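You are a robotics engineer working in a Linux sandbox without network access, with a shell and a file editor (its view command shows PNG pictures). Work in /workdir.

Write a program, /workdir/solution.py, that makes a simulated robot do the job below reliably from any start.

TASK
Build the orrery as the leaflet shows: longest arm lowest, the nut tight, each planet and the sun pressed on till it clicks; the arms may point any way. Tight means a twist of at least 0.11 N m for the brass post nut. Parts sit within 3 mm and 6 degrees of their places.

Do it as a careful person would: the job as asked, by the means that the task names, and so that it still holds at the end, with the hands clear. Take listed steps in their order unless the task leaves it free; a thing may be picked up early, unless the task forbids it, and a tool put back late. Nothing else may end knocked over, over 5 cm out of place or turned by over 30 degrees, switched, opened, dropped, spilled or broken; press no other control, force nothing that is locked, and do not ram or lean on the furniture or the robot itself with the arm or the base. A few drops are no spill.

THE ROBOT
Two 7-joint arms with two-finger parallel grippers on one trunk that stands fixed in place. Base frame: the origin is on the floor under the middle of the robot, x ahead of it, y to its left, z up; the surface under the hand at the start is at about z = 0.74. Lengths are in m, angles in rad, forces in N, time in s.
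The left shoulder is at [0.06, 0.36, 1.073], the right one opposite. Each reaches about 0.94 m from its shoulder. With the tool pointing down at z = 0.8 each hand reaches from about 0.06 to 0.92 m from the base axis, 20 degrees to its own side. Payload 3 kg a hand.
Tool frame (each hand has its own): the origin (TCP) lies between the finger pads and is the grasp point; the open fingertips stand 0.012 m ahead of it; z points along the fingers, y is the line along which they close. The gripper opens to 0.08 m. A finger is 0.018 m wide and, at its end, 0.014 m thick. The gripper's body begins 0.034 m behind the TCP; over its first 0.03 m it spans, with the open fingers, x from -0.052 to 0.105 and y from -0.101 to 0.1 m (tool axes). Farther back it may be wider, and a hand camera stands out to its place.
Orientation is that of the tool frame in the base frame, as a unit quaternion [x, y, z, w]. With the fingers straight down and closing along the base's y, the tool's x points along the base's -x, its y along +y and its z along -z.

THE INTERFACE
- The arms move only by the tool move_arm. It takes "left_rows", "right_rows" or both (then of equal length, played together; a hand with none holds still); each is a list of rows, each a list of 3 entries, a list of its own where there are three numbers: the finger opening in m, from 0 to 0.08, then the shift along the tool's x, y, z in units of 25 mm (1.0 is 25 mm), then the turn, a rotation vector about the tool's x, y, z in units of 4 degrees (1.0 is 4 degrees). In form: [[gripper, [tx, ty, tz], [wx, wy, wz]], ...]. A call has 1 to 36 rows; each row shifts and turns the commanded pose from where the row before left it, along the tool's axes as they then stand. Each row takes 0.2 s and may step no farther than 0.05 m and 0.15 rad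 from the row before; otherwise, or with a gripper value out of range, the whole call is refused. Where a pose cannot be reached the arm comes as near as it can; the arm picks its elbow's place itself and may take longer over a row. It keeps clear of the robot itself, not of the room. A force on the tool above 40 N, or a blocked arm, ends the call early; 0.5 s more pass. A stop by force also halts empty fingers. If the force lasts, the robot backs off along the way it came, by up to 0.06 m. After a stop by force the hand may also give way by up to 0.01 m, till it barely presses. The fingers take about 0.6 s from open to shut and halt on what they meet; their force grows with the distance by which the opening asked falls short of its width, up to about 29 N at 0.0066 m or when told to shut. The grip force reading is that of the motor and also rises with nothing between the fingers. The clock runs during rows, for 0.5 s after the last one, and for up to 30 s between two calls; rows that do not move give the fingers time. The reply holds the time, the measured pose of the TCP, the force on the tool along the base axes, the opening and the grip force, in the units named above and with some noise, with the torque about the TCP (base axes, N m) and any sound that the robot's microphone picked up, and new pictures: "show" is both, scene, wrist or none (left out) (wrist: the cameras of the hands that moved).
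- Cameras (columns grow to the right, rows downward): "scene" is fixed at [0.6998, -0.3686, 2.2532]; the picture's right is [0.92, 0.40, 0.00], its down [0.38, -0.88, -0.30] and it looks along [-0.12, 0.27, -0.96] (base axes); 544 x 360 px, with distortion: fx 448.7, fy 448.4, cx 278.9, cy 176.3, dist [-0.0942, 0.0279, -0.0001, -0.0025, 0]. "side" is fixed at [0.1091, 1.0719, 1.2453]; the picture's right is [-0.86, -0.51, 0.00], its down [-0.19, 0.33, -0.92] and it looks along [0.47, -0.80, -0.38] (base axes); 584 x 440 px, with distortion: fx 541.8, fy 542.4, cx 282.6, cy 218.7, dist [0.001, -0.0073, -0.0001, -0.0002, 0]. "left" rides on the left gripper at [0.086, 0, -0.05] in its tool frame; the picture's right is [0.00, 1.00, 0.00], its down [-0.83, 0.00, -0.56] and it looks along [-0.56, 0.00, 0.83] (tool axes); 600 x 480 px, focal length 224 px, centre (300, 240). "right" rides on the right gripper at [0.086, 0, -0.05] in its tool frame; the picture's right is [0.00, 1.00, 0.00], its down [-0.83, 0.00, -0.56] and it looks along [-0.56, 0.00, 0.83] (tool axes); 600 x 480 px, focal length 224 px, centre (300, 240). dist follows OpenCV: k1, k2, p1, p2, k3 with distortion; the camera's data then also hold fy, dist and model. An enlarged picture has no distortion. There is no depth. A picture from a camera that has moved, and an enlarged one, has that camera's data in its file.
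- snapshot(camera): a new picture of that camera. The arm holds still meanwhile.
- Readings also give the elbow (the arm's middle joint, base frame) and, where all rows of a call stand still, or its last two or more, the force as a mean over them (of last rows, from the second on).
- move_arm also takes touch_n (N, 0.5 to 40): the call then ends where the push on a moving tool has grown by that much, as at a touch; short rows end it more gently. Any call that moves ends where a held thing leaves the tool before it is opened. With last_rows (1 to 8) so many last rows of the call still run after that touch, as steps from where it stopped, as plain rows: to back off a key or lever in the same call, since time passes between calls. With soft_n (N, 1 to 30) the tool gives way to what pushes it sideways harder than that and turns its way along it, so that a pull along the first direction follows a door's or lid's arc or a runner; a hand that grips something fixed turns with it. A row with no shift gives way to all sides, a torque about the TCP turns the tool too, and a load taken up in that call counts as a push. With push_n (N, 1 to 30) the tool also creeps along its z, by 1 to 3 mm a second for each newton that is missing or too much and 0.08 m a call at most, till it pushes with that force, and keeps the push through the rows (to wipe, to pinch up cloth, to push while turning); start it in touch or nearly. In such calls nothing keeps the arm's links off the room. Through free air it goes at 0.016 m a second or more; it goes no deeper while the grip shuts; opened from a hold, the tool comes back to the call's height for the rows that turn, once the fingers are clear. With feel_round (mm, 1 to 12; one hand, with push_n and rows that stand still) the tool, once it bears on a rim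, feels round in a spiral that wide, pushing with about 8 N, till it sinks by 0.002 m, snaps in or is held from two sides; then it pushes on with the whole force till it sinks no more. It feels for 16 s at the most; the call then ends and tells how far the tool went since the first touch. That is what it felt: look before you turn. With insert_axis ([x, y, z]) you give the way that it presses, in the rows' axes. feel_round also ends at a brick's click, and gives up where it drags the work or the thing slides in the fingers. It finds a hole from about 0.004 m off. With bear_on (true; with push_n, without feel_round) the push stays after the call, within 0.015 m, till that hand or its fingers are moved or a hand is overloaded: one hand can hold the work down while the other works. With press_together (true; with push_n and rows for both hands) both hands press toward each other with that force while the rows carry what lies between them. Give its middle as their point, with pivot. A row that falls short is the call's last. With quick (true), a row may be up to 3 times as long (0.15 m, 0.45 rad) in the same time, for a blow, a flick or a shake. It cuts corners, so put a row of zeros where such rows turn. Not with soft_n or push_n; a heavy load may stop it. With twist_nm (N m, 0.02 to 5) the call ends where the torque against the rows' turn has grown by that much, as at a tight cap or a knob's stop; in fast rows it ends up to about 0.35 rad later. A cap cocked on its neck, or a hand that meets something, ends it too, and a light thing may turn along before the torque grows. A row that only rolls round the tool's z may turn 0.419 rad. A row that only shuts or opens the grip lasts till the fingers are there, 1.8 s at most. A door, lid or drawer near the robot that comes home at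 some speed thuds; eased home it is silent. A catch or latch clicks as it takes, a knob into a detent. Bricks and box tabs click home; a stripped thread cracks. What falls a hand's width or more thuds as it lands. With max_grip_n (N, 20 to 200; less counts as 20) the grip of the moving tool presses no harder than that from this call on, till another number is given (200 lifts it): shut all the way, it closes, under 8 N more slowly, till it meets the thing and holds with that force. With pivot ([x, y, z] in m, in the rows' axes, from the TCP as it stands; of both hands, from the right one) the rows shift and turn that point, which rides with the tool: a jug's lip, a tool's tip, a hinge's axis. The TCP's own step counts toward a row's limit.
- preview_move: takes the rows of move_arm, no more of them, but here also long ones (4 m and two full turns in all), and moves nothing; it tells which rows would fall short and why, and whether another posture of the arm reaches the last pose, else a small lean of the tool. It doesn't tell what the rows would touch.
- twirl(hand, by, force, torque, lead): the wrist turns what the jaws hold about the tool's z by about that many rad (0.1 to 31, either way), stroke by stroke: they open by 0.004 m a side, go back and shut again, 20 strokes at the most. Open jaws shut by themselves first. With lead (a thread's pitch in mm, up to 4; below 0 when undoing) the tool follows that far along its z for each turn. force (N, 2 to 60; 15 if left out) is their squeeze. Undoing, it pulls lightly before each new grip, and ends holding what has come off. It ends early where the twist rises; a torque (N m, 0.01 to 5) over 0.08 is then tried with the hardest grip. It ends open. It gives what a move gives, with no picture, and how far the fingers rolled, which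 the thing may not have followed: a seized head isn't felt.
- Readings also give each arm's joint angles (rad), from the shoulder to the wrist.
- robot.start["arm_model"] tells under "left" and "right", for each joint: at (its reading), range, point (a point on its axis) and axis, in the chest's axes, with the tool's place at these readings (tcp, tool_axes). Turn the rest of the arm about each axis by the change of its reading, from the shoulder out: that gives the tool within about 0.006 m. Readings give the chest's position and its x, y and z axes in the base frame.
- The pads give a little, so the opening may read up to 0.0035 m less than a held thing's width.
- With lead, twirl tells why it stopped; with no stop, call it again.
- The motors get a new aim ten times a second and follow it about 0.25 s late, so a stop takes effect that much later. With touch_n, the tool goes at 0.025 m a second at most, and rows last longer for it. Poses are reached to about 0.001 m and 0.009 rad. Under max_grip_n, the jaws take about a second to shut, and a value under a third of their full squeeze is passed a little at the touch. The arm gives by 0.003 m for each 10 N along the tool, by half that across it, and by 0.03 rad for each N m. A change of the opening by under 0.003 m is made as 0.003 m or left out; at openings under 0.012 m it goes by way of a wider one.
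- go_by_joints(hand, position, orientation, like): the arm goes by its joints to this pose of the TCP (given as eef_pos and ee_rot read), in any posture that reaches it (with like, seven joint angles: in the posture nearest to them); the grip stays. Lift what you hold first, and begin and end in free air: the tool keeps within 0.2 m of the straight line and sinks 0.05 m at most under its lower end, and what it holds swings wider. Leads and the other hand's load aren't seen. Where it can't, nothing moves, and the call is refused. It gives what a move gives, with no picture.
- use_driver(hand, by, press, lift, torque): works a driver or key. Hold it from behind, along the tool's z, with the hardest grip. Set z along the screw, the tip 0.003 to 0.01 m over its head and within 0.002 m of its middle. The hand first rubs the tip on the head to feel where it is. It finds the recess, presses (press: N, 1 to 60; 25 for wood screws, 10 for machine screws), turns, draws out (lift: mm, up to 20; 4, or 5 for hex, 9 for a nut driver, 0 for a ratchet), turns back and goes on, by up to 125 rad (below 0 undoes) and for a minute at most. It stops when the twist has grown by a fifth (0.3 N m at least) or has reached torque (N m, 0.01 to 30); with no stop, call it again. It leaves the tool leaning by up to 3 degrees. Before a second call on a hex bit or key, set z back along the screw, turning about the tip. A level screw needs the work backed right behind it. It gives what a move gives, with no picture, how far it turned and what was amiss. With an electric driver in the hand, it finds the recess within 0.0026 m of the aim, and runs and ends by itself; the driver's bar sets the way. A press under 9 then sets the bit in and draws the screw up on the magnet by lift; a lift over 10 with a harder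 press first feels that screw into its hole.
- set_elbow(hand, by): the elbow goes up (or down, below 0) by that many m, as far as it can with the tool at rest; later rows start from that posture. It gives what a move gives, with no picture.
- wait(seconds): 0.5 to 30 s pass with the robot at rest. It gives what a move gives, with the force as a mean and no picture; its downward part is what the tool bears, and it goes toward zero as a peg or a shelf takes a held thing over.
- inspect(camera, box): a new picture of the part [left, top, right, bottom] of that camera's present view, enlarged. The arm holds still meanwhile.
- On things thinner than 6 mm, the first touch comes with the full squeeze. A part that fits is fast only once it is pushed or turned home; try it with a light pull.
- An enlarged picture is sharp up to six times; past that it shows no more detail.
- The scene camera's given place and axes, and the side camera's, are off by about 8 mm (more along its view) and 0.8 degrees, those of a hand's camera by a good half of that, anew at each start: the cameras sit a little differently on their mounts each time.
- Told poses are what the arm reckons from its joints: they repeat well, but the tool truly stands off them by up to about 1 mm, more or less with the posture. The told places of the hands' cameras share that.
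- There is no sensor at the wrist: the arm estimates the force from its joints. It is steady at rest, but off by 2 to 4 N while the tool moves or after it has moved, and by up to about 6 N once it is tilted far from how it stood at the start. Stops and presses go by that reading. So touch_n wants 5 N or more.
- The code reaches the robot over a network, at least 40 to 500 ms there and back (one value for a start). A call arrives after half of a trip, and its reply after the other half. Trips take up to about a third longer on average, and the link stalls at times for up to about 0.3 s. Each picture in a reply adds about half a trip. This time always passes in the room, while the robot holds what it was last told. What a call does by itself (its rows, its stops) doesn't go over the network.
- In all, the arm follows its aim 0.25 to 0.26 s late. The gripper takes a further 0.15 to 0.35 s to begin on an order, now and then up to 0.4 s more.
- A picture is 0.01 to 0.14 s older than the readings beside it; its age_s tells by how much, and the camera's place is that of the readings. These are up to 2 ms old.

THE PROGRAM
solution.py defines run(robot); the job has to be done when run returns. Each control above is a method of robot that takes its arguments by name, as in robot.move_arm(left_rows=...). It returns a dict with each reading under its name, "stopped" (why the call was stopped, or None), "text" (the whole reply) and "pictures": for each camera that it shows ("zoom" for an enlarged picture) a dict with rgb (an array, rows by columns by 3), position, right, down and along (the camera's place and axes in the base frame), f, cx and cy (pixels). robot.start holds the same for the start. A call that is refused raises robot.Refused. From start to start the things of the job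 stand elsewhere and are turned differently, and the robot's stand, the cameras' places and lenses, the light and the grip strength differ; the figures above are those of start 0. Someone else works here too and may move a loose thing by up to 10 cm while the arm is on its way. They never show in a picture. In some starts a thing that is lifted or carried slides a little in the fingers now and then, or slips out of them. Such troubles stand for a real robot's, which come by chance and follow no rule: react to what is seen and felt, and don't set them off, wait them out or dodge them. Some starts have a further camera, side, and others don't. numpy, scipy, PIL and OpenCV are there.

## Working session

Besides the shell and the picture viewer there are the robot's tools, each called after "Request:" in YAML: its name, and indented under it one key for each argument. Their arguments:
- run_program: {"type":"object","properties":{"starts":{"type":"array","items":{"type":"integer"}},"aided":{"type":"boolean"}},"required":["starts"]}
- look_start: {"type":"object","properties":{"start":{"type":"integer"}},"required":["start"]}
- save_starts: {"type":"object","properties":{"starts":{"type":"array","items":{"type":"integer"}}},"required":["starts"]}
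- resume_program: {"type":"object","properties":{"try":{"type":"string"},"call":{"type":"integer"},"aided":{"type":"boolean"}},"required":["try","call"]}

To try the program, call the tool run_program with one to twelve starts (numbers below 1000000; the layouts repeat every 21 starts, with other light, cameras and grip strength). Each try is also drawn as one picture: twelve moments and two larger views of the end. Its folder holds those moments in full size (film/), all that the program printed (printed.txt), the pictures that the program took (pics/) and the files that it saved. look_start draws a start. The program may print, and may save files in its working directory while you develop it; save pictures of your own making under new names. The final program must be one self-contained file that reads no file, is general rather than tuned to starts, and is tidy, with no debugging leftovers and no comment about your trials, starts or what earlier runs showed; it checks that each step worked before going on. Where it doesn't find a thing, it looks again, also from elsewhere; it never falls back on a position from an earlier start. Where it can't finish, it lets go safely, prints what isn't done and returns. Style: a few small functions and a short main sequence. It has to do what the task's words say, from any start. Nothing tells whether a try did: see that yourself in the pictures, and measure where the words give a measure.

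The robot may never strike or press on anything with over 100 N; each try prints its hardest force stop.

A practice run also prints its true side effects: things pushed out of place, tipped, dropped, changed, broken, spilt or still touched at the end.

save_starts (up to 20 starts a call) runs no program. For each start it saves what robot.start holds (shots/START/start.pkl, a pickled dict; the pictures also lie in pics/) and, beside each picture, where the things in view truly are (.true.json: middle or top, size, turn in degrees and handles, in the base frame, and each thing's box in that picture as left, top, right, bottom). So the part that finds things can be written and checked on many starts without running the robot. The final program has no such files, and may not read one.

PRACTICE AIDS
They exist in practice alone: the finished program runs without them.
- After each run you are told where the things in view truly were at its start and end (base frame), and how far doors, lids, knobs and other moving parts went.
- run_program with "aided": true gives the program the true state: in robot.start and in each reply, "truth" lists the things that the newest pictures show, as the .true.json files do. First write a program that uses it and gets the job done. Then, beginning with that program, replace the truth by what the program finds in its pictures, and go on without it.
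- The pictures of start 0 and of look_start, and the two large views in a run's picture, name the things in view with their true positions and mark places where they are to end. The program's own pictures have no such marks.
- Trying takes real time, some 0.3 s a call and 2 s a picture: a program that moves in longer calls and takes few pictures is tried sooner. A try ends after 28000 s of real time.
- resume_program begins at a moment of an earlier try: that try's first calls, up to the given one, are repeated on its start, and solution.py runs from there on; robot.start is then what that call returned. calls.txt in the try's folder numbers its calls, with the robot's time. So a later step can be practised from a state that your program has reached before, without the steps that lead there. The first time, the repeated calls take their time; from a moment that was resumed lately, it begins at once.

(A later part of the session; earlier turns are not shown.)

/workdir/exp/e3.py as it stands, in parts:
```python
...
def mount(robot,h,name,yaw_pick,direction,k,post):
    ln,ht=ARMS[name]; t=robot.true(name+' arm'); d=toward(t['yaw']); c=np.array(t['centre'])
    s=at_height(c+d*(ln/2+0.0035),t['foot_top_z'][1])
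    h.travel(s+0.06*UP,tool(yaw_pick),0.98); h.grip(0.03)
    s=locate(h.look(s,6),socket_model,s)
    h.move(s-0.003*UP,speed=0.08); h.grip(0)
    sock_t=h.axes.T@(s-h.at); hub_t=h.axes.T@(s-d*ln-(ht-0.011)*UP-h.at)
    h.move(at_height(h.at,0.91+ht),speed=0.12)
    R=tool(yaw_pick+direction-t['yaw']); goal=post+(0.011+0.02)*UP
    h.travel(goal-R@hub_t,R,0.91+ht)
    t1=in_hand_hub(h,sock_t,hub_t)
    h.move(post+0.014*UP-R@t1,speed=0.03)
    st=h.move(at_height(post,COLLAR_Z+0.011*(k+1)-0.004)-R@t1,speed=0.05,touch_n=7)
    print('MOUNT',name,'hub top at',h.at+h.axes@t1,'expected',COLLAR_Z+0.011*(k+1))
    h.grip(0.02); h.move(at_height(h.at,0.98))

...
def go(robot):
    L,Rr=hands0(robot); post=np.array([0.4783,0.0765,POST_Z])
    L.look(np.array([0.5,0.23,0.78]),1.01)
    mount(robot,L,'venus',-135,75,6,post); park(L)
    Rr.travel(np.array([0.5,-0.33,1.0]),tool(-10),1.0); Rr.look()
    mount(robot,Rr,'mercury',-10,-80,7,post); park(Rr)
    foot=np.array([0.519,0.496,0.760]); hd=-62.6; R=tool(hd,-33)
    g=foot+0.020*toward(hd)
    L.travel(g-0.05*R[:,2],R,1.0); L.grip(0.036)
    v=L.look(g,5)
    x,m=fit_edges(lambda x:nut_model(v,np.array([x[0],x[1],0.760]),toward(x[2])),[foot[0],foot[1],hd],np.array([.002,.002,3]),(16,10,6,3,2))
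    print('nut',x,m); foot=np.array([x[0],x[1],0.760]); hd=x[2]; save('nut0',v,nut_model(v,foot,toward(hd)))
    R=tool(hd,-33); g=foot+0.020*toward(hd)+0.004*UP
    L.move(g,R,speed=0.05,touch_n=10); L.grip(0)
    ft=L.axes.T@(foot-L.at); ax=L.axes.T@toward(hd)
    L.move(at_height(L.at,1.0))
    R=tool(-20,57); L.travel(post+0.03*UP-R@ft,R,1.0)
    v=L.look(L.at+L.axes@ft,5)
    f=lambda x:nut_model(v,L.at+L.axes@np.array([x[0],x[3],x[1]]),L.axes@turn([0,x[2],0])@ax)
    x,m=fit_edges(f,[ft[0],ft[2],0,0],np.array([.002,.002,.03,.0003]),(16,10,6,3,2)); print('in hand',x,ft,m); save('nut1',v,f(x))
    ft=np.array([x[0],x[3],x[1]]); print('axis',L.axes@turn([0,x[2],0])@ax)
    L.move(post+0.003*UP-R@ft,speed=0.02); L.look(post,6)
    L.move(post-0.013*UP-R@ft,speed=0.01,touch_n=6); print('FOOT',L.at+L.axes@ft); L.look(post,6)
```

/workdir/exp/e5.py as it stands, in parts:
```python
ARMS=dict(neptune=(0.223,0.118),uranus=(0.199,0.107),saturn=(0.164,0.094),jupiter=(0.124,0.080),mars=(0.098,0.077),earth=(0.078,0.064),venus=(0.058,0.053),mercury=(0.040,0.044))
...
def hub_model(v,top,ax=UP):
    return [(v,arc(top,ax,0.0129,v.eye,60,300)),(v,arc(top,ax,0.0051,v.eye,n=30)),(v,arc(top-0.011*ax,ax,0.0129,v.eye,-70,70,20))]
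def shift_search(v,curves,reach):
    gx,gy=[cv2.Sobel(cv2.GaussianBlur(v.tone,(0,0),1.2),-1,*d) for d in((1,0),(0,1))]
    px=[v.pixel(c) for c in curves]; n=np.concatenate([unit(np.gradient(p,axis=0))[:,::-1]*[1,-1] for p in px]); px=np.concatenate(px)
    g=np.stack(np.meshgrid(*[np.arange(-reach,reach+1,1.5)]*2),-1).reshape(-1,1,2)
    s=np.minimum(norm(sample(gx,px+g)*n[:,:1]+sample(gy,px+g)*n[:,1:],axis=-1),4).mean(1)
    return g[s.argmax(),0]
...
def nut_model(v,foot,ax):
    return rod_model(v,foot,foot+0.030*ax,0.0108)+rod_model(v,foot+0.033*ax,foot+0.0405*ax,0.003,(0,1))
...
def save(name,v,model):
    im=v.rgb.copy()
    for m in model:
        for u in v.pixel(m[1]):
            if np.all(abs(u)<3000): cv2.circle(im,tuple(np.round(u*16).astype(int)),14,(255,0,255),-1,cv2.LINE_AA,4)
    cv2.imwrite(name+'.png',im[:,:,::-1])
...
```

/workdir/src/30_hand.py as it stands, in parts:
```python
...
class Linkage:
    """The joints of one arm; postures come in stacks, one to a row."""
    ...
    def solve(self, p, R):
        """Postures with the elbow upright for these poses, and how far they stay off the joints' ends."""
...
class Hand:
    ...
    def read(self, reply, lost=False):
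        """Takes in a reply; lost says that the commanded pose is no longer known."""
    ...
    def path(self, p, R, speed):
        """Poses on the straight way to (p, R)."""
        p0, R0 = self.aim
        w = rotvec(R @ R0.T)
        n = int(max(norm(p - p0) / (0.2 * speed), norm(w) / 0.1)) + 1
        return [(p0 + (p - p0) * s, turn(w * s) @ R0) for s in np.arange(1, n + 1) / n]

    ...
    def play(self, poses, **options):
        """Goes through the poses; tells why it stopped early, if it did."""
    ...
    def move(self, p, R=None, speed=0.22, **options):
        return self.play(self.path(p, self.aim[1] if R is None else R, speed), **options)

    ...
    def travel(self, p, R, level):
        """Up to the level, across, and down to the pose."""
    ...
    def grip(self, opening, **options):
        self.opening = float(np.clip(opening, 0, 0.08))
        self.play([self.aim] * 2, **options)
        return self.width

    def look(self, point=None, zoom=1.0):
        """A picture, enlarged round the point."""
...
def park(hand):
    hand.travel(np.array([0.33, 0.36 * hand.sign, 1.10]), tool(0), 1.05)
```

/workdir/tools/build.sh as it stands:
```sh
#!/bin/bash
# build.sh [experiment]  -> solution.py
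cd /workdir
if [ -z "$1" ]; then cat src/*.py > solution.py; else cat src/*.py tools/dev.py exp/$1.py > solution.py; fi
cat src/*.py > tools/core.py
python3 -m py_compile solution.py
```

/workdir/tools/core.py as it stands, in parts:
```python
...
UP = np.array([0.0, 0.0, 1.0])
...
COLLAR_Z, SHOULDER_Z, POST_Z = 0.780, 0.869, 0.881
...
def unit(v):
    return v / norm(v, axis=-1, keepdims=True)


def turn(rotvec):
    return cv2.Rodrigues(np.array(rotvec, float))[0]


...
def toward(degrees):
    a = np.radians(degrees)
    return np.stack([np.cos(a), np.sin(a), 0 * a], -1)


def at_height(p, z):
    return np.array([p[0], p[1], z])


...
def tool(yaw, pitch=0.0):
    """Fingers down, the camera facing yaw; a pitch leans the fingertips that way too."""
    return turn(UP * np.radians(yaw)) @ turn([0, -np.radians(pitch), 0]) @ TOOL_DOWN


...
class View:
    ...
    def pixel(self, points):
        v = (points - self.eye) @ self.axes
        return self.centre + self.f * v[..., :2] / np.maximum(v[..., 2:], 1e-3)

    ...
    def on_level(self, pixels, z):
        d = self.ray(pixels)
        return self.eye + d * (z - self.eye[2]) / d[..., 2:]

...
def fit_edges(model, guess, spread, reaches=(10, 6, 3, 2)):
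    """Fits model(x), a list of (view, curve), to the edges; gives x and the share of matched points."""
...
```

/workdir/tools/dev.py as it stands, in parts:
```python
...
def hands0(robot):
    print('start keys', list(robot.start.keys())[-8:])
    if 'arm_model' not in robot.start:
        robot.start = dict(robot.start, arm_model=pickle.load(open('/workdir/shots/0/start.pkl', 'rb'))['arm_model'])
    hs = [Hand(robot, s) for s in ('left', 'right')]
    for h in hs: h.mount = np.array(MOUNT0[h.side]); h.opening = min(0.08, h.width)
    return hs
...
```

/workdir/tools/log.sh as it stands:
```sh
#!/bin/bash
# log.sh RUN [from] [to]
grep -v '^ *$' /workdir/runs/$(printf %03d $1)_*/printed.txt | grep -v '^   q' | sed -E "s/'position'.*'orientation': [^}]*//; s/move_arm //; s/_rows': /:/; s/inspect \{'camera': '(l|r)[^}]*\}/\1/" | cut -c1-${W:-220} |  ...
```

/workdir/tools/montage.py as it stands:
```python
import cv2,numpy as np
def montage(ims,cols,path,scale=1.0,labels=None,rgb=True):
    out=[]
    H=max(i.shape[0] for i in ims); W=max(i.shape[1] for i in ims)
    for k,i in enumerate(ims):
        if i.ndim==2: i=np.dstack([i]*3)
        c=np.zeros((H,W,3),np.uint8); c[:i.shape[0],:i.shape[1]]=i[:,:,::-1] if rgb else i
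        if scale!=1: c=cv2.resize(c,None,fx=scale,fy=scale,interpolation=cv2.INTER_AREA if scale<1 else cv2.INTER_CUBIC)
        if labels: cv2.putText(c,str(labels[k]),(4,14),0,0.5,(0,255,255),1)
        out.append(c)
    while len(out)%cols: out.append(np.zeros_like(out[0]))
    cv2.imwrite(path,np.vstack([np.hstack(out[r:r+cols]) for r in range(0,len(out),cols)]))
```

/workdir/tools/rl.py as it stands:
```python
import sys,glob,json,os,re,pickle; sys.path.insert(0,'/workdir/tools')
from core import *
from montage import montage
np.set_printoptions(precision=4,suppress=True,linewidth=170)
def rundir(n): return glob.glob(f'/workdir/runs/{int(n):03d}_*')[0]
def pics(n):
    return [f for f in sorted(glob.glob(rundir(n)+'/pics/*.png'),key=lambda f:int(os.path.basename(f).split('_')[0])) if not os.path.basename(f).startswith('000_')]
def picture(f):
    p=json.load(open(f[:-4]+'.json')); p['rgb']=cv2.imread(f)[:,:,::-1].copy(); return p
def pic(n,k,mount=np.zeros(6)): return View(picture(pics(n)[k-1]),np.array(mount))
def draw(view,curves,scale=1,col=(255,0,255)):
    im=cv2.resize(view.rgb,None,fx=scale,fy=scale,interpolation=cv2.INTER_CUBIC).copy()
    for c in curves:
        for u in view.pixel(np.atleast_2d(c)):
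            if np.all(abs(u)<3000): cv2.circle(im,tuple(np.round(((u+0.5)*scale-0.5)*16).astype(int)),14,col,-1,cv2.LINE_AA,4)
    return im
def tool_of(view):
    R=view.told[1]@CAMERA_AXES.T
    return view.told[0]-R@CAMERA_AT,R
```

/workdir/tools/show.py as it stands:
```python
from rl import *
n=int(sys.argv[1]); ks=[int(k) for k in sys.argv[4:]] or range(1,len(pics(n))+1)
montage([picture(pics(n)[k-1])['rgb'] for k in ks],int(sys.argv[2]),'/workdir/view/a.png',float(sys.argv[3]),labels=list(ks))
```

View /workdir/view/b.png

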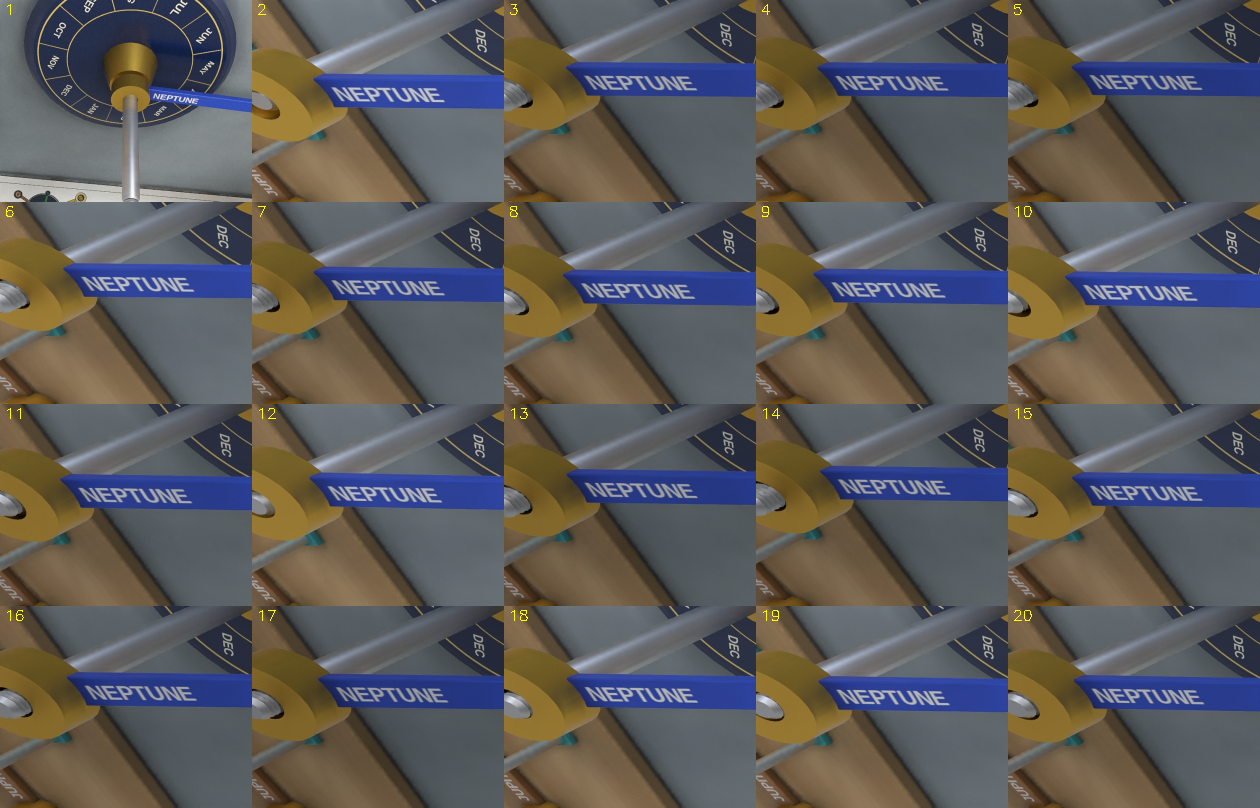

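View /workdir/view/a.png

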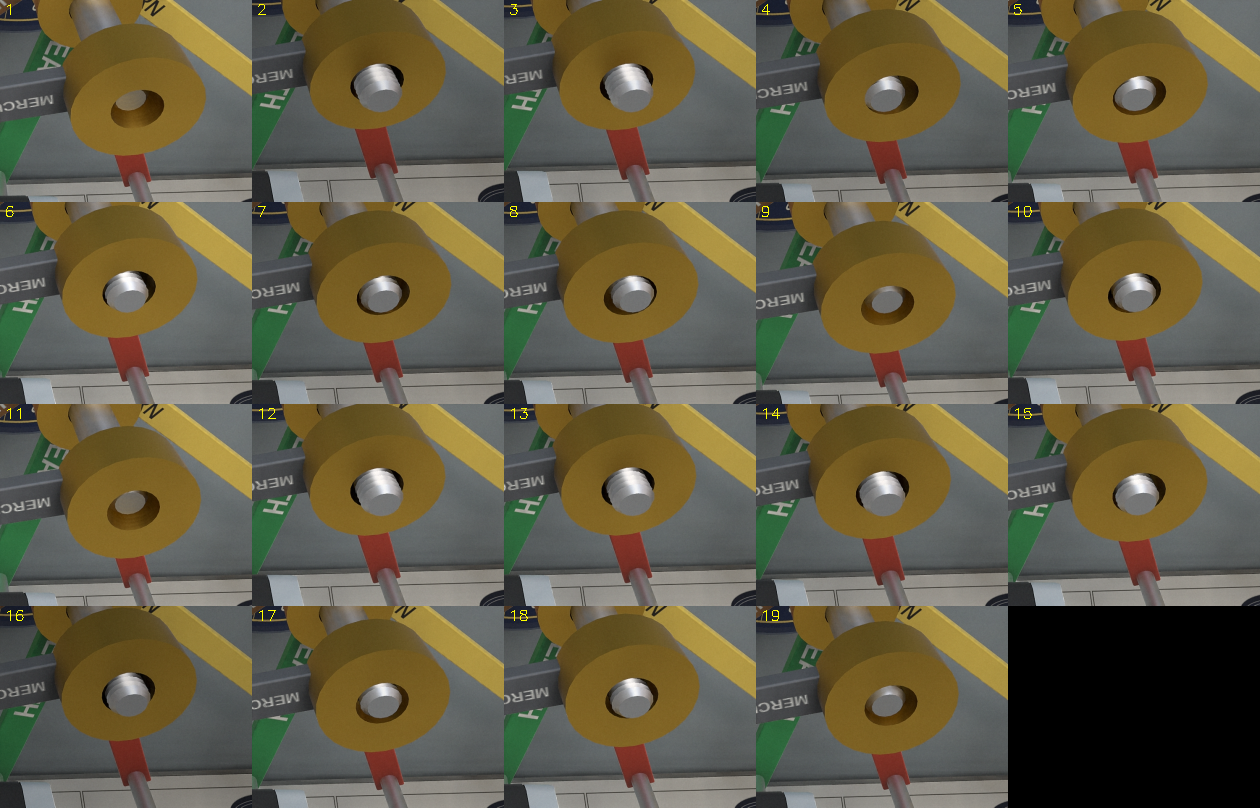

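```bash
cd /workdir && cat exp/common2.txt > exp/e5.py; cat >> exp/e5.py <<'E'
def go(robot):
    L,Rr=hands0(robot); post=np.array([0.4783,0.0765,POST_Z])
    h=L if L.width<0.015 else Rr; h.opening=0
    name='neptune' if h is L else 'mercury'; ln,ht=ARMS[name]
    rad=unit(at_height(h.at-post,0)); tan=np.cross(UP,rad)
    c=at_height(h.at,SHOULDER_Z+ht-0.003); h.move(c+0.004*UP,speed=0.04)
    def hubz():
        g=at_height(post,h.at[2]+0.003-ht+0.011); v=h.look(g,6)
        best=max((fit_edges(lambda x:hub_model(v,x),g+dz*UP,np.array([.0005,.0005,.002]),(8,5,3,2)) for dz in (0,0.002,0.004,0.006)),key=lambda r:r[1])
        return round((best[0][2]-g[2])*1000,1),round(best[1],2)
    print('FREE',hubz())
    rng=np.random.default_rng(2)
    for k in range(10):
        a,b=toward(k*137.5)[:2]*rng.uniform(0.6,1.3); p=c+(a*rad+b*tan)/1000
        h.move(p+0.008*UP,speed=0.05); h.move(p+0.002*UP,speed=0.02)
        st=h.move(p-0.004*UP,speed=0.01,touch_n=6); z0=hubz(); a0=h.at
        t=np.arange(1,37)/36; z=h.at[2]
        poses=[(at_height(p,z)+0.0018*np.sin(2*np.pi*4.5*s)*rad+0.0012*np.sin(2*np.pi*s)*tan-0.001*s*UP,h.aim[1]) for s in t]
        h.play(poses); h.move(p-0.006*UP,speed=0.01,touch_n=6); z1=hubz(); a1=h.at
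        print('TRIAL',round(a,2),round(b,2),'straight',bool(st),z0,a0[2],'wiggled',z1,a1[2],h.force)
E
tools/build.sh e5
```

```text
(no output)
```

Request:
resume_program:
  try: "009_start0"
  call: 77
  aided: true

```text
start 0: the program ran to its end; ended at 234 s after 72 calls; force stops 0; side effects: orrery neptune arm is still touched; picture: runs/018_start0/film.png
truly, at the start (base frame, m): orrery stand middle [0.478, 0.077, 0.811], turned -23.0 degrees; blue neptune arm middle [0.48, 0.342, 0.808], turned 0.0 degrees; teal uranus arm middle [0.468, -0.102, 0.802], turned 0.0 degrees; yellow saturn arm middle [0.71, 0.603, 0.787], turned -2.0 degrees; brown jupiter arm middle [0.575, -0.152, 0.789], turned 180.0 degrees; red mars arm middle [0.357, 0.478, 0.787], turned -40.0 degrees; green earth arm middle [0.324, -0.009, 0.772], turned 99.0 degrees; white venus arm middle [0.522, 0.252, 0.767], turned -135.0 degrees; grey mercury arm middle [0.534, -0.315, 0.771], turned -87.0 degrees; cream planet ring middle [0.623, -0.272, 0.76], turned -90.0 degrees; blue neptune ball middle [0.706, -0.306, 0.748], turned -32.0 degrees; teal uranus ball middle [0.429, 0.276, 0.749], turned -105.0 degrees; yellow saturn ball middle [0.334, -0.271, 0.758], turned 147.0 degrees; brown jupiter ball middle [0.718, 0.487, 0.753], turned -49.0 degrees; red mars ball middle [0.536, -0.401, 0.746], turned -143.0 degrees; green earth ball middle [0.395, 0.402, 0.756], turned 90.0 degrees
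truly, at the end (base frame, m): orrery stand middle [0.478, 0.077, 0.811], turned -23.0 degrees; blue neptune arm middle [0.478, 0.184, 0.922], turned 90.0 degrees; teal uranus arm middle [0.468, -0.102, 0.802], turned 0.0 degrees; yellow saturn arm middle [0.71, 0.603, 0.787], turned -2.0 degrees; brown jupiter arm middle [0.575, -0.152, 0.789], turned 180.0 degrees; red mars arm middle [0.357, 0.478, 0.787], turned -40.0 degrees; green earth arm middle [0.324, -0.009, 0.772], turned 99.0 degrees; white venus arm middle [0.522, 0.252, 0.767], turned -135.0 degrees; grey mercury arm middle [0.534, -0.315, 0.771], turned -87.0 degrees; cream planet ring middle [0.623, -0.272, 0.76], turned -90.0 degrees; blue neptune ball middle [0.706, -0.306, 0.748], turned -32.0 degrees; teal uranus ball middle [0.429, 0.276, 0.749], turned -105.0 degrees; yellow saturn ball middle [0.334, -0.271, 0.758], turned 147.0 degrees; brown jupiter ball middle [0.718, 0.487, 0.753], turned -49.0 degrees; red mars ball middle [0.536, -0.401, 0.746], turned -143.0 degrees; green earth ball middle [0.395, 0.402, 0.756], turned 90.0 degrees
259]} 
#70 t=232.7 move_arm {'left_rows': 36} [0.479, 0.2989, 0.978] F [2.0, -0.7, -1.2] w 0.0104 29.5 
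#71 t=233.6 move_arm {'left_rows': 1, 'touch_n': 6} [0.479, 0.2989, 0.978] F [2.1, -0.7, -1.2] w 0.0104 29.4 
#72 pic21 inspect {'camera': 'left', 'box': [0, 178, 100, 258]} 
TRIAL -0.98 0.41 straight False (np.float64(-0.2), 0.16) 0.9795 wiggled (np.float64(-0.2), 0.14) 0.978 [ 2.1 -0.7 -1.2]
```

Request:
resume_program:
  try: "011_start0"
  call: 202
  aided: true

```text
start 0: the program ran to its end; ended at 452 s after 72 calls; force stops 0; side effects: orrery mercury arm is still touched; picture: runs/019_start0/film.png
truly, at the start (base frame, m): orrery stand middle [0.478, 0.077, 0.811], turned -23.0 degrees; blue neptune arm middle [0.48, 0.342, 0.808], turned 0.0 degrees; teal uranus arm middle [0.468, -0.102, 0.802], turned 0.0 degrees; yellow saturn arm middle [0.71, 0.603, 0.787], turned -2.0 degrees; brown jupiter arm middle [0.575, -0.152, 0.789], turned 180.0 degrees; red mars arm middle [0.357, 0.478, 0.787], turned -40.0 degrees; green earth arm middle [0.324, -0.009, 0.772], turned 99.0 degrees; white venus arm middle [0.522, 0.252, 0.767], turned -135.0 degrees; grey mercury arm middle [0.534, -0.315, 0.771], turned -87.0 degrees; cream planet ring middle [0.623, -0.272, 0.76], turned -90.0 degrees; blue neptune ball middle [0.706, -0.306, 0.748], turned -32.0 degrees; teal uranus ball middle [0.429, 0.276, 0.749], turned -105.0 degrees; yellow saturn ball middle [0.334, -0.271, 0.758], turned 147.0 degrees; brown jupiter ball middle [0.718, 0.487, 0.753], turned -49.0 degrees; red mars ball middle [0.536, -0.401, 0.746], turned -143.0 degrees; green earth ball middle [0.395, 0.402, 0.756], turned 90.0 degrees
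truly, at the end (base frame, m): orrery stand middle [0.481, 0.068, 0.811], turned -25.0 degrees; blue neptune arm middle [0.489, 0.177, 0.836], turned 86.0 degrees; teal uranus arm middle [0.478, -0.028, 0.844], turned -92.0 degrees; yellow saturn arm middle [0.534, 0.125, 0.849], turned 48.0 degrees; brown jupiter arm middle [0.518, 0.023, 0.853], turned -51.0 degrees; red mars arm middle [0.524, 0.082, 0.863], turned 18.0 degrees; green earth arm middle [0.515, 0.058, 0.868], turned -16.0 degrees; white venus arm middle [0.524, 0.251, 0.767], turned -132.0 degrees; grey mercury arm middle [0.484, 0.056, 0.89], turned -66.0 degrees; cream planet ring middle [0.623, -0.272, 0.76], turned -90.0 degrees; blue neptune ball middle [0.706, -0.306, 0.748], turned -32.0 degrees; teal uranus ball middle [0.429, 0.276, 0.749], turned -105.0 degrees; yellow saturn ball middle [0.334, -0.271, 0.758], turned 147.0 degrees; brown jupiter ball middle [0.718, 0.487, 0.753], turned -49.0 degrees; red mars ball middle [0.536, -0.401, 0.746], turned -143.0 degrees; green earth ball middle [0.395, 0.402, 0.756], turned 90.0 degrees
1 29.1 ['stops so far: 1, the hardest at 54 N', "stopped in row 4 (right hand): the force on the tool changed by as much as was asked; the commanded pose now lies on the row's line, as far along as the tool got"]
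#72 pic21 inspect {'camera': 'right', 'box': [339, 226, 439, 306]} 
TRIAL -0.98 0.41 straight True (np.float64(5.6), 0.14) 0.9178 wiggled (np.float64(6.3), 0.15) 0.9195 [ 1.8 -4.1 -9.2]
```

```bash
cd /workdir && grep -h "TRIAL\|FREE\|FAIL\|Error" runs/018_start0/printed.txt runs/019_start0/printed.txt
```

```text
FREE (np.float64(-1.2), 0.12)
TRIAL 0.78 0.0 straight False (np.float64(0.4), 0.44) 0.9794 wiggled (np.float64(1.6), 0.39) 0.9778 [ 0.7 -3.1 -2.5]
TRIAL -0.6 0.55 straight False (np.float64(-0.1), 0.16) 0.9793 wiggled (np.float64(0.1), 0.38) 0.9783 [ 1.2  0.1 -1.7]
TRIAL 0.1 -1.17 straight False (np.float64(-0.3), 0.46) 0.98 wiggled (np.float64(0.2), 0.42) 0.9783 [ 1.7  0.7 -0.4]
TRIAL 0.4 0.53 straight False (np.float64(0.0), 0.4) 0.9798 wiggled (np.float64(0.7), 0.39) 0.9784 [ 1.1 -0.4  1.3]
TRIAL -1.0 -0.18 straight False (np.float64(-0.4), 0.14) 0.9797 wiggled (np.float64(2.2), 0.15) 0.9781 [ 2.1  2.  -1.4]
TRIAL 0.94 -0.6 straight False (np.float64(1.2), 0.35) 0.9798 wiggled (np.float64(1.1), 0.39) 0.9781 [ 1.3 -1.5 -1.6]
TRIAL -0.19 0.71 straight False (np.float64(-0.5), 0.16) 0.9799 wiggled (np.float64(-0.3), 0.13) 0.9773 [ 1.9 -2.4 -1.2]
TRIAL -0.29 -0.57 straight False (np.float64(-0.6), 0.45) 0.9793 wiggled (np.float64(-0.1), 0.42) 0.9781 [ 0.8 -1.7 -0.2]
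TRIAL 0.74 0.27 straight False (np.float64(0.9), 0.4) 0.9797 wiggled (np.float64(1.2), 0.34) 0.9784 [-0.3  0.1 -1.5]
TRIAL -0.98 0.41 straight False (np.float64(-0.2), 0.16) 0.9795 wiggled (np.float64(-0.2), 0.14) 0.978 [ 2.1 -0.7 -1.2]
FREE (np.float64(-0.3), 0.91)
TRIAL 0.78 0.0 straight False (np.float64(-0.1), 0.81) 0.9059 wiggled (np.float64(0.0), 0.69) 0.9037 [-1.2 -1.  -1. ]
TRIAL -0.6 0.55 straight True (np.float64(-0.4), 0.88) 0.9091 wiggled (np.float64(-0.3), 0.62) 0.9046 [-0.8 -3.5  0.1]
TRIAL 0.1 -1.17 straight False (np.float64(-0.4), 0.5) 0.9058 wiggled (np.float64(-0.2), 0.34) 0.9038 [-0.6 -0.4 -1.9]
TRIAL 0.4 0.53 straight False (np.float64(-0.2), 0.52) 0.9061 wiggled (np.float64(-0.6), 0.55) 0.9041 [-1.1 -1.  -1.8]
TRIAL -1.0 -0.18 straight True (np.float64(-0.5), 0.56) 0.9093 wiggled (np.float64(-0.6), 0.26) 0.9054 [-0.7 -4.5  1.3]
TRIAL 0.94 -0.6 straight False (np.float64(-0.6), 0.31) 0.9063 wiggled (np.float64(-0.0), 0.3) 0.9046 [-1.9 -1.2 -0.1]
TRIAL -0.19 0.71 straight False (np.float64(-1.1), 0.28) 0.9067 wiggled (np.float64(-1.0), 0.28) 0.9051 [-1.  -0.9  0.1]
TRIAL -0.29 -0.57 straight True (np.float64(2.9), 0.12) 0.917 wiggled (np.float64(2.2), 0.13) 0.9189 [  2.   -5.4 -10.8]
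TRIAL 0.74 0.27 straight True (np.float64(3.4), 0.11) 0.9176 wiggled (np.float64(4.2), 0.1) 0.9193 [  3.7  -4.  -10.5]
TRIAL -0.98 0.41 straight True (np.float64(5.6), 0.14) 0.9178 wiggled (np.float64(6.3), 0.15) 0.9195 [ 1.8 -4.1 -9.2]
```

```bash
cd /workdir && python3 - <<'E'
import sys; sys.path.insert(0,'tools')
from rl import *
ims=[picture(f)['rgb'][100:380,:280] for f in pics(18)][1:]
montage(ims,8,'/workdir/view/a.png',0.56,labels=['free']+[f'{k//2}{"sw"[k%2]}' for k in range(20)])
E
```

```text
(no output)
```

View /workdir/view/a.png

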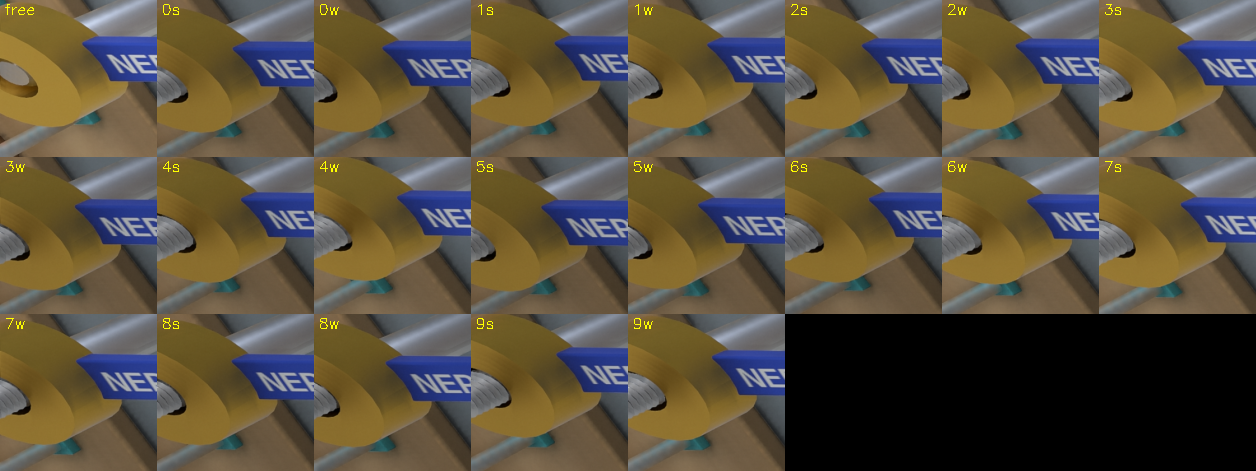

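```bash
cd /workdir
python3 - <<'E'
s=open('/workdir/exp/e3.py').read()
s=s.replace("    h.move(post+0.014*UP-R@t1,speed=0.03)\n","    post=post+0.0005*toward(direction); h.move(post+0.014*UP-R@t1,speed=0.03)\n")
s=s.replace("""    L.look(np.array([0.5,0.23,0.78]),1.01)
    mount(robot,L,'venus',-135,75,6,post); park(L)
    Rr.travel(np.array([0.5,-0.33,1.0]),tool(-10),1.0); Rr.look()
""","""    L.opening=0; c=np.array([0.4932,0.1325,0.93])+0.0004*toward(75); L.move(c); L.move(at_height(c,0.895),speed=0.02,touch_n=7); L.grip(0.02); park(L)
""")
open('/workdir/exp/e3.py','w').write(s)
E
tools/build.sh e3
```

```text
(no output)
```

Request:
resume_program:
  try: "012_start0"
  call: 187
  aided: true

```text
start 0: the program ran to its end; ended at 341 s after 28 calls; force stops 0; side effects: none; picture: runs/020_start0/film.png
truly, at the start (base frame, m): orrery stand middle [0.478, 0.077, 0.811], turned -23.0 degrees; blue neptune arm middle [0.48, 0.342, 0.808], turned 0.0 degrees; teal uranus arm middle [0.468, -0.102, 0.802], turned 0.0 degrees; yellow saturn arm middle [0.71, 0.603, 0.787], turned -2.0 degrees; brown jupiter arm middle [0.575, -0.152, 0.789], turned 180.0 degrees; red mars arm middle [0.357, 0.478, 0.787], turned -40.0 degrees; green earth arm middle [0.324, -0.009, 0.772], turned 99.0 degrees; white venus arm middle [0.522, 0.252, 0.767], turned -135.0 degrees; grey mercury arm middle [0.534, -0.315, 0.771], turned -87.0 degrees; cream planet ring middle [0.623, -0.272, 0.76], turned -90.0 degrees; blue neptune ball middle [0.706, -0.306, 0.748], turned -32.0 degrees; teal uranus ball middle [0.429, 0.276, 0.749], turned -105.0 degrees; yellow saturn ball middle [0.334, -0.271, 0.758], turned 147.0 degrees; brown jupiter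 ball middle [0.718, 0.487, 0.753], turned -49.0 degrees; red mars ball middle [0.536, -0.401, 0.746], turned -143.0 degrees; green earth ball middle [0.395, 0.402, 0.756], turned 90.0 degrees
truly, at the end (base frame, m): orrery stand middle [0.478, 0.077, 0.811], turned -23.0 degrees; blue neptune arm middle [0.479, 0.184, 0.839], turned 90.0 degrees; teal uranus arm middle [0.481, -0.019, 0.843], turned -89.0 degrees; yellow saturn arm middle [0.529, 0.137, 0.848], turned 51.0 degrees; brown jupiter arm middle [0.517, 0.033, 0.851], turned -49.0 degrees; red mars arm middle [0.521, 0.092, 0.862], turned 21.0 degrees; green earth arm middle [0.513, 0.068, 0.866], turned -14.0 degrees; white venus arm middle [0.487, 0.1, 0.873], turned 72.0 degrees; grey mercury arm middle [0.481, 0.06, 0.879], turned -81.0 degrees; cream planet ring middle [0.623, -0.272, 0.76], turned -90.0 degrees; blue neptune ball middle [0.706, -0.306, 0.748], turned -32.0 degrees; teal uranus ball middle [0.429, 0.276, 0.749], turned -105.0 degrees; yellow saturn ball middle [0.334, -0.271, 0.758], turned 147.0 degrees; brown jupiter ball middle [0.718, 0.487, 0.753], turned -49.0 degrees; red mars ball middle [0.536, -0.401, 0.746], turned -143.0 degrees; green earth ball middle [0.395, 0.402, 0.756], turned 90.0 degrees
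64] F [1.7, -0.9, 2.3] w 0.0356 0.1 
#27 t=338.7 move_arm {'left_rows': 2} [0.5286, 0.4776, 0.7639] F [1.5, -1.1, 2.1] w 0.0213 28.4 
#28 t=340.6 move_arm {'left_rows': 6} [0.5282, 0.4771, 1.0002] F [-0.2, -0.6, 0.7] w 0.0 22.9 ['stopped in row 6 (left hand): the held thing left the tool; the commanded pose is now the measured one']
FAILED Failed('the left hand cannot reach [0.475 0.078 0.931]')
```

```bash
cd /workdir && W=200 tools/log.sh 20; ls runs/020_start0
```

```text
start keys ['right_joint angles', 'right_elbow', "left joints allow a turn about the tool's z of", 'chest position', 'chest axes', 'truth', 'pictures', 'arm_model']
#1 t=295.2 {'left:1} [0.4933, 0.1324, 0.9303] F [0.8, 0.0, 1.0] w 0.0096 29.2 
#2 t=297.1 {'left:9, 'touch_n': 7} [0.4946, 0.134, 0.9163] F [2.8, 3.0, -0.9] w 0.0096 29.2 ["stopped in row 6 (left hand): the force on the tool changed by as much as was asked; the commanded pose no
#3 t=298.6 {'left:2} [0.4929, 0.1328, 0.9158] F [2.3, 0.7, -2.1] w 0.0195 0.0 
#4 t=300.1 {'left:4} [0.4911, 0.1321, 1.0505] F [1.7, -0.5, -0.9] w 0.0195 0.1 
#5 t=303.4 go_by_joints {'hand': 'left', } [0.3297, 0.36, 1.1001] F [0.3, -0.3, -0.1] w 0.0195 0.0 
#6 t=305.7 go_by_joints {'hand': 'right', } [0.5354, -0.338, 0.9797] F [0.2, -1.2, -0.9] w 0.0198 0.1 
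#7 t=306.9 {'right:3} [0.5351, -0.339, 0.8537] F [0.2, -0.9, 0.1] w 0.0198 0.0 
#8 t=308.4 {'right:2} [0.5349, -0.3391, 0.8536] F [0.4, -0.9, -0.6] w 0.0296 0.0 
#9 pic1 r 
  located [ 0.5351 -0.3393  0.7928] moved [-0.1505 -0.8654 -0.1897] 0.9852941176470589
#10 t=310.3 {'right:4} [0.5356, -0.3393, 0.7901] F [-0.3, -0.8, -1.3] w 0.0296 0.1 
#11 t=311.8 {'right:2} [0.5355, -0.3391, 0.7899] F [-0.1, -0.9, -1.9] w 0.0101 29.1 
#12 t=313.9 {'right:7} [0.535, -0.339, 0.954] F [-0.5, -1.1, -1.7] w 0.0101 29.0 
#13 t=316.7 go_by_joints {'hand': 'right', } [0.4866, 0.0359, 0.9542] F [-1.6, -0.8, -1.8] w 0.0101 29.5 
#14 t=318.3 {'right:1} [0.4858, 0.0376, 0.9421] F [-0.9, -0.9, -1.5] w 0.0101 28.8 
#15 pic2 r 
  hub in hand [ 9.5913 38.6124 30.1083] was [ 9.2017 38.6517 30.1684] 0.970468457564168
#16 t=320.0 {'right:3} [0.486, 0.0365, 0.9249] F [-1.8, -1.6, -1.5] w 0.0101 28.7 
#17 t=322.3 {'right:4, 'touch_n': 7} [0.4872, 0.0364, 0.8976] F [0.1, -0.8, 0.4] w 0.0101 28.8 ["stopped in row 4 (right hand): the force on the tool changed by as much as was asked; the commanded pos
MOUNT mercury hub top at [0.4798 0.0755 0.8675] expected 0.868
#18 t=323.6 {'right:2} [0.4858, 0.0371, 0.8976] F [-0.7, 1.6, -1.0] w 0.0203 0.1 
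#19 t=324.7 {'right:2} [0.4851, 0.0378, 0.9803] F [-1.0, -1.1, -1.3] w 0.0203 0.0 
#20 t=325.8 {'right:2} [0.4842, 0.0381, 1.0503] F [-1.1, -1.2, -1.9] w 0.0203 0.1 
#21 t=328.4 go_by_joints {'hand': 'right', } [0.3299, -0.3598, 1.1] F [-0.8, -1.1, -1.6] w 0.0203 0.1 
#22 t=331.0 go_by_joints {'hand': 'left', } [0.541, 0.4543, 0.9998] F [-0.1, -0.4, 1.3] w 0.0195 0.0 
#23 t=332.8 {'left:5} [0.5406, 0.4543, 0.8015] F [-0.4, -0.6, 2.3] w 0.0195 0.0 
#24 t=334.3 {'left:2} [0.5408, 0.4543, 0.8016] F [-0.4, -0.7, 2.2] w 0.0356 0.2 
#25 pic3 l 
nut [  0.5194   0.4956 -62.5917] 0.290978140357591
#26 t=337.2 {'left:5, 'touch_n': 10} [0.5286, 0.4776, 0.764] F [1.7, -0.9, 2.3] w 0.0356 0.1 
#27 t=338.7 {'left:2} [0.5286, 0.4776, 0.7639] F [1.5, -1.1, 2.1] w 0.0213 28.4 
#28 t=340.6 {'left:6} [0.5282, 0.4771, 1.0002] F [-0.2, -0.6, 0.7] w 0.0 22.9 ['stopped in row 6 (left hand): the held thing left the tool; the commanded pose is now the measured one']
FAILED Failed('the left hand cannot reach [0.475 0.078 0.931]')
calls.txt
film
film.png
nut0.png
pics
printed.txt
solution.py
```

```bash
cd /workdir && ls runs/020_start0/film; python3 - <<'E'
import sys; sys.path.insert(0,'tools')
from rl import *
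a=cv2.imread('runs/020_start0/nut0.png'); f=cv2.imread('runs/020_start0/film.png')
cv2.imwrite('view/a.png',np.hstack([a[40:440],f[600:1000,:640]]))
E
```

```text
00_293s.png
01_293s.png
02_308s.png
03_308s.png
04_308s.png
05_308s.png
06_326s.png
07_326s.png
08_326s.png
09_326s.png
10_341s.png
11_341s.png
```

View /workdir/view/a.png

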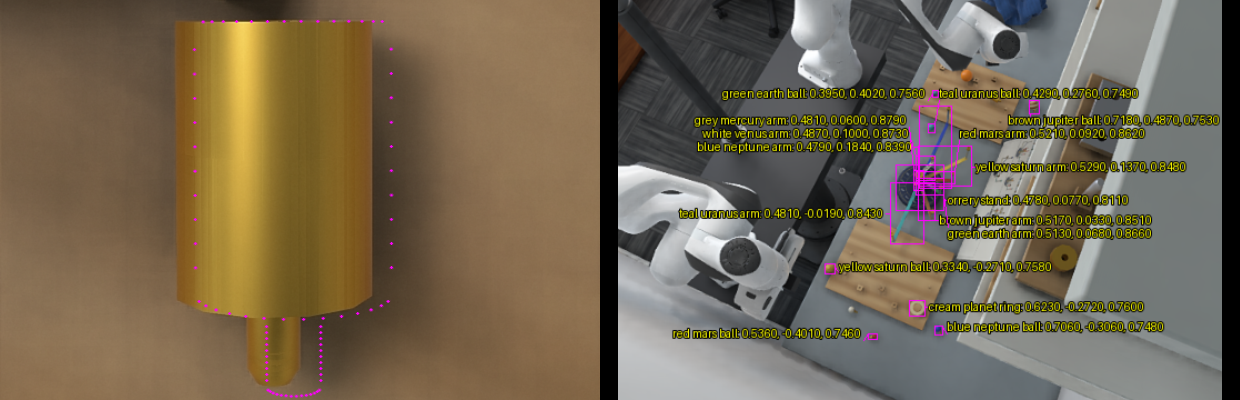

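```bash
cd /workdir
cat exp/common2.txt > exp/e7.py; cat >> exp/e7.py <<'E'
def go(robot):
    L,Rr=hands0(robot); post=np.array([0.4783,0.0765,POST_Z])
    foot=np.array([0.519,0.496,0.760]); hd=-62.6; R=tool(hd,-33)
    g=foot+0.020*toward(hd)
    L.travel(g-0.05*R[:,2],R,1.0); L.grip(0.036)
    v=L.look(g,5)
    d=shift_search(v,[m[1] for m in nut_model(v,foot,toward(hd))],50); foot=v.on_level(v.pixel(foot)+d,0.76)
    x,m=fit_edges(lambda x:nut_model(v,x[:3],toward(x[3])),[*foot,hd],np.array([.002,.002,.001,3]),(10,6,3,2))
    print('nut',x,m); foot=x[:3]; hd=x[3]; save('nut0',v,nut_model(v,foot,toward(hd)))
    R=tool(hd,-33); g=foot+0.020*toward(hd)+0.004*UP
    L.move(g,R,speed=0.05,touch_n=10); L.grip(0)
    ft=L.axes.T@(foot-L.at); ax=L.axes.T@toward(hd)
    L.move(at_height(L.at,0.80),speed=0.1); L.look(L.at,3)
    L.move(at_height(L.at,1.0))
    R=tool(-40,57)
    print(L.linkage.solve(np.array([post+0.03*UP-R@ft]*5),np.array([tool(y,57) for y in (-90,-60,-30,0,30)])))
    L.travel(post+0.03*UP-R@ft,tool(-80,57),1.0); R=tool(-80,57)
E
tools/build.sh e7; sed -n 207,209p runs/020_start0/calls.txt; cd tools; python3 - <<'E'
from rl import *
s=pickle.load(open('/workdir/shots/0/start.pkl','rb'))
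for side in ('left','right'):
  lk=Linkage(s,side)
  for pitch in (30,45,57):
    ys=np.arange(-180,180,15)
    q,room=lk.solve(np.array([[0.478,0.077,0.9]]*len(ys)),np.array([tool(y,pitch) for y in ys]))
    print(side,pitch,[int(y) for y,r in zip(ys,room) if r>0.03])
E
```

```text
207 325.8 s move_arm
208 328.4 s go_by_joints
209 331.0 s go_by_joints
left 30 [-180, -165, -150, -135, -120, -105, -90, -75, -60, -45, -30, -15, 0, 15, 30, 105, 120, 135, 150, 165]
left 45 [-180, -165, -150, -135, -120, -105, -90, -75, -60, 105, 120, 135, 150, 165]
left 57 [-180, -165, -150, -135, -120, -105, -90, -75, -60, 105, 120, 135, 150, 165]
right 30 [-180, -165, -150, -135, -120, -105, -30, -15, 0, 15, 30, 45, 60, 75, 90, 105, 120, 135, 150, 165]
right 45 [-180, -165, -150, -135, -120, -105, 45, 60, 75, 90, 105, 120, 135, 150, 165]
right 57 [-180, -165, -105, 60, 75, 90, 105, 120, 135, 150, 165]
```

```bash
cd /workdir && python3 - <<'E'
s=open('/workdir/exp/e7.py').read()
s=s[:s.index("    R=tool(-40,57)")].replace("0.020*toward(hd)","0.024*toward(hd)")+'''    R=tool(-62,57); L.travel(post+0.02*UP-R@ft,R,1.0)
    v=L.look(L.at+L.axes@ft,4)
    f=lambda x:nut_model(v,L.at+L.axes@np.array([x[0],x[3],x[1]]),L.axes@turn([0,x[2],0])@ax)[:4]
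    x,m=fit_edges(f,[ft[0],ft[2],0,0],np.array([.002,.002,.03,.0003]),(16,10,6,3,2)); print('in hand',x,ft,m); save('nut1',v,f(x))
    print('axis',L.axes@turn([0,x[2],0])@ax); ft[1]=0
    L.move(post+0.003*UP-R@ft,speed=0.02); L.look(post,6)
    L.move(post-0.013*UP-R@ft,speed=0.01,touch_n=6); print('FOOT',L.at+L.axes@ft); L.look(post,6)
'''
open('/workdir/exp/e7.py','w').write(s)
E
tools/build.sh e7
```

```text
(no output)
```

Request:
resume_program:
  try: "020_start0"
  call: 208
  aided: true

```text
start 0: the program ran to its end; ended at 351 s after 16 calls; force stops 0; side effects: orrery finial is still touched; picture: runs/021_start0/film.png
truly, at the start (base frame, m): orrery stand middle [0.478, 0.077, 0.811], turned -23.0 degrees; blue neptune arm middle [0.48, 0.342, 0.808], turned 0.0 degrees; teal uranus arm middle [0.468, -0.102, 0.802], turned 0.0 degrees; yellow saturn arm middle [0.71, 0.603, 0.787], turned -2.0 degrees; brown jupiter arm middle [0.575, -0.152, 0.789], turned 180.0 degrees; red mars arm middle [0.357, 0.478, 0.787], turned -40.0 degrees; green earth arm middle [0.324, -0.009, 0.772], turned 99.0 degrees; white venus arm middle [0.522, 0.252, 0.767], turned -135.0 degrees; grey mercury arm middle [0.534, -0.315, 0.771], turned -87.0 degrees; cream planet ring middle [0.623, -0.272, 0.76], turned -90.0 degrees; blue neptune ball middle [0.706, -0.306, 0.748], turned -32.0 degrees; teal uranus ball middle [0.429, 0.276, 0.749], turned -105.0 degrees; yellow saturn ball middle [0.334, -0.271, 0.758], turned 147.0 degrees; brown jupiter ball middle [0.718, 0.487, 0.753], turned -49.0 degrees; red mars ball middle [0.536, -0.401, 0.746], turned -143.0 degrees; green earth ball middle [0.395, 0.402, 0.756], turned 90.0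 degrees
truly, at the end (base frame, m): orrery stand middle [0.478, 0.077, 0.811], turned -23.0 degrees; blue neptune arm middle [0.479, 0.184, 0.839], turned 90.0 degrees; teal uranus arm middle [0.481, -0.02, 0.843], turned -89.0 degrees; yellow saturn arm middle [0.529, 0.137, 0.848], turned 51.0 degrees; brown jupiter arm middle [0.517, 0.033, 0.851], turned -49.0 degrees; red mars arm middle [0.521, 0.092, 0.862], turned 21.0 degrees; green earth arm middle [0.513, 0.068, 0.866], turned -14.0 degrees; white venus arm middle [0.487, 0.1, 0.873], turned 72.0 degrees; grey mercury arm middle [0.481, 0.06, 0.879], turned -81.0 degrees; cream planet ring middle [0.623, -0.272, 0.76], turned -90.0 degrees; blue neptune ball middle [0.706, -0.306, 0.748], turned -32.0 degrees; teal uranus ball middle [0.429, 0.276, 0.749], turned -105.0 degrees; yellow saturn ball middle [0.334, -0.271, 0.758], turned 147.0 degrees; brown jupiter ball middle [0.718, 0.487, 0.753], turned -49.0 degrees; red mars ball middle [0.536, -0.401, 0.746], turned -143.0 degrees; green earth ball middle [0.395, 0.402, 0.756], turned 90.0 degrees
'box': [256, 250, 356, 330]} 
#15 t=351.1 move_arm {'left_rows': 9, 'touch_n': 6} [0.476, 0.0806, 0.9011] F [-0.5, 2.5, -3.1] w 0.0213 29.4 ["stopped in row 5 (left hand): the force on the tool changed by as much as was asked; the commanded pose now lies on the row's line, as far along as the tool got"]
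FOOT [0.478  0.0769 0.8771]
#16 pic5 inspect {'camera': 'left', 'box': [256, 266, 356, 346]}
```

```bash
cd /workdir && W=200 tools/log.sh 21; python3 tools/show.py 21 3 0.66
```

```text
start keys ['right_finger_force', 'right_joint angles', 'right_elbow', 'chest position', 'chest axes', 'truth', 'pictures', 'arm_model']
#1 t=331.0 go_by_joints {'hand': 'left', } [0.5429, 0.4503, 0.9997] F [-0.3, -0.8, 0.9] w 0.0195 0.2 
#2 t=332.7 {'left:5} [0.5428, 0.4504, 0.8023] F [-0.5, 0.0, 3.2] w 0.0195 0.1 
#3 t=334.2 {'left:2} [0.5425, 0.4502, 0.8016] F [-0.2, -0.4, 3.0] w 0.0356 0.0 
#4 pic1 l 
nut [  0.5178   0.4948   0.7597 -62.7067] 0.647416097802011
#5 t=337.1 {'left:5, 'touch_n': 10} [0.5287, 0.4733, 0.764] F [1.8, -0.8, 3.3] w 0.0356 0.2 
#6 t=338.6 {'left:2} [0.5286, 0.4734, 0.764] F [1.4, -0.4, 2.8] w 0.0213 28.7 
#7 t=339.7 {'left:2} [0.5285, 0.4736, 0.7996] F [0.2, -1.3, -1.7] w 0.0213 29.0 
#8 pic2 l 
#9 t=341.7 {'left:5} [0.528, 0.4736, 0.9997] F [0.5, -1.3, 0.6] w 0.0213 29.5 
#10 t=346.0 go_by_joints {'hand': 'left', } [0.4765, 0.0802, 1.0] F [2.5, 1.8, -2.9] w 0.0213 29.1 
#11 t=347.0 {'left:2} [0.4762, 0.0804, 0.9253] F [1.4, 2.2, -3.5] w 0.0213 29.2 
#12 pic3 l 
in hand [0.018  0.0169 0.0056 0.0003] [0.0178 0.0003 0.0166] 0.5833333333333334
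axis [-0.0024 -0.009   1.    ]
#13 t=349.0 {'left:5} [0.4765, 0.0799, 0.9076] F [1.0, 0.6, -2.8] w 0.0213 29.0 
#14 pic4 l 
#15 t=351.1 {'left:9, 'touch_n': 6} [0.476, 0.0806, 0.9011] F [-0.5, 2.5, -3.1] w 0.0213 29.4 ["stopped in row 5 (left hand): the force on the tool changed by as much as was asked; the commanded pose 
FOOT [0.478  0.0769 0.8771]
#16 pic5 l 
```

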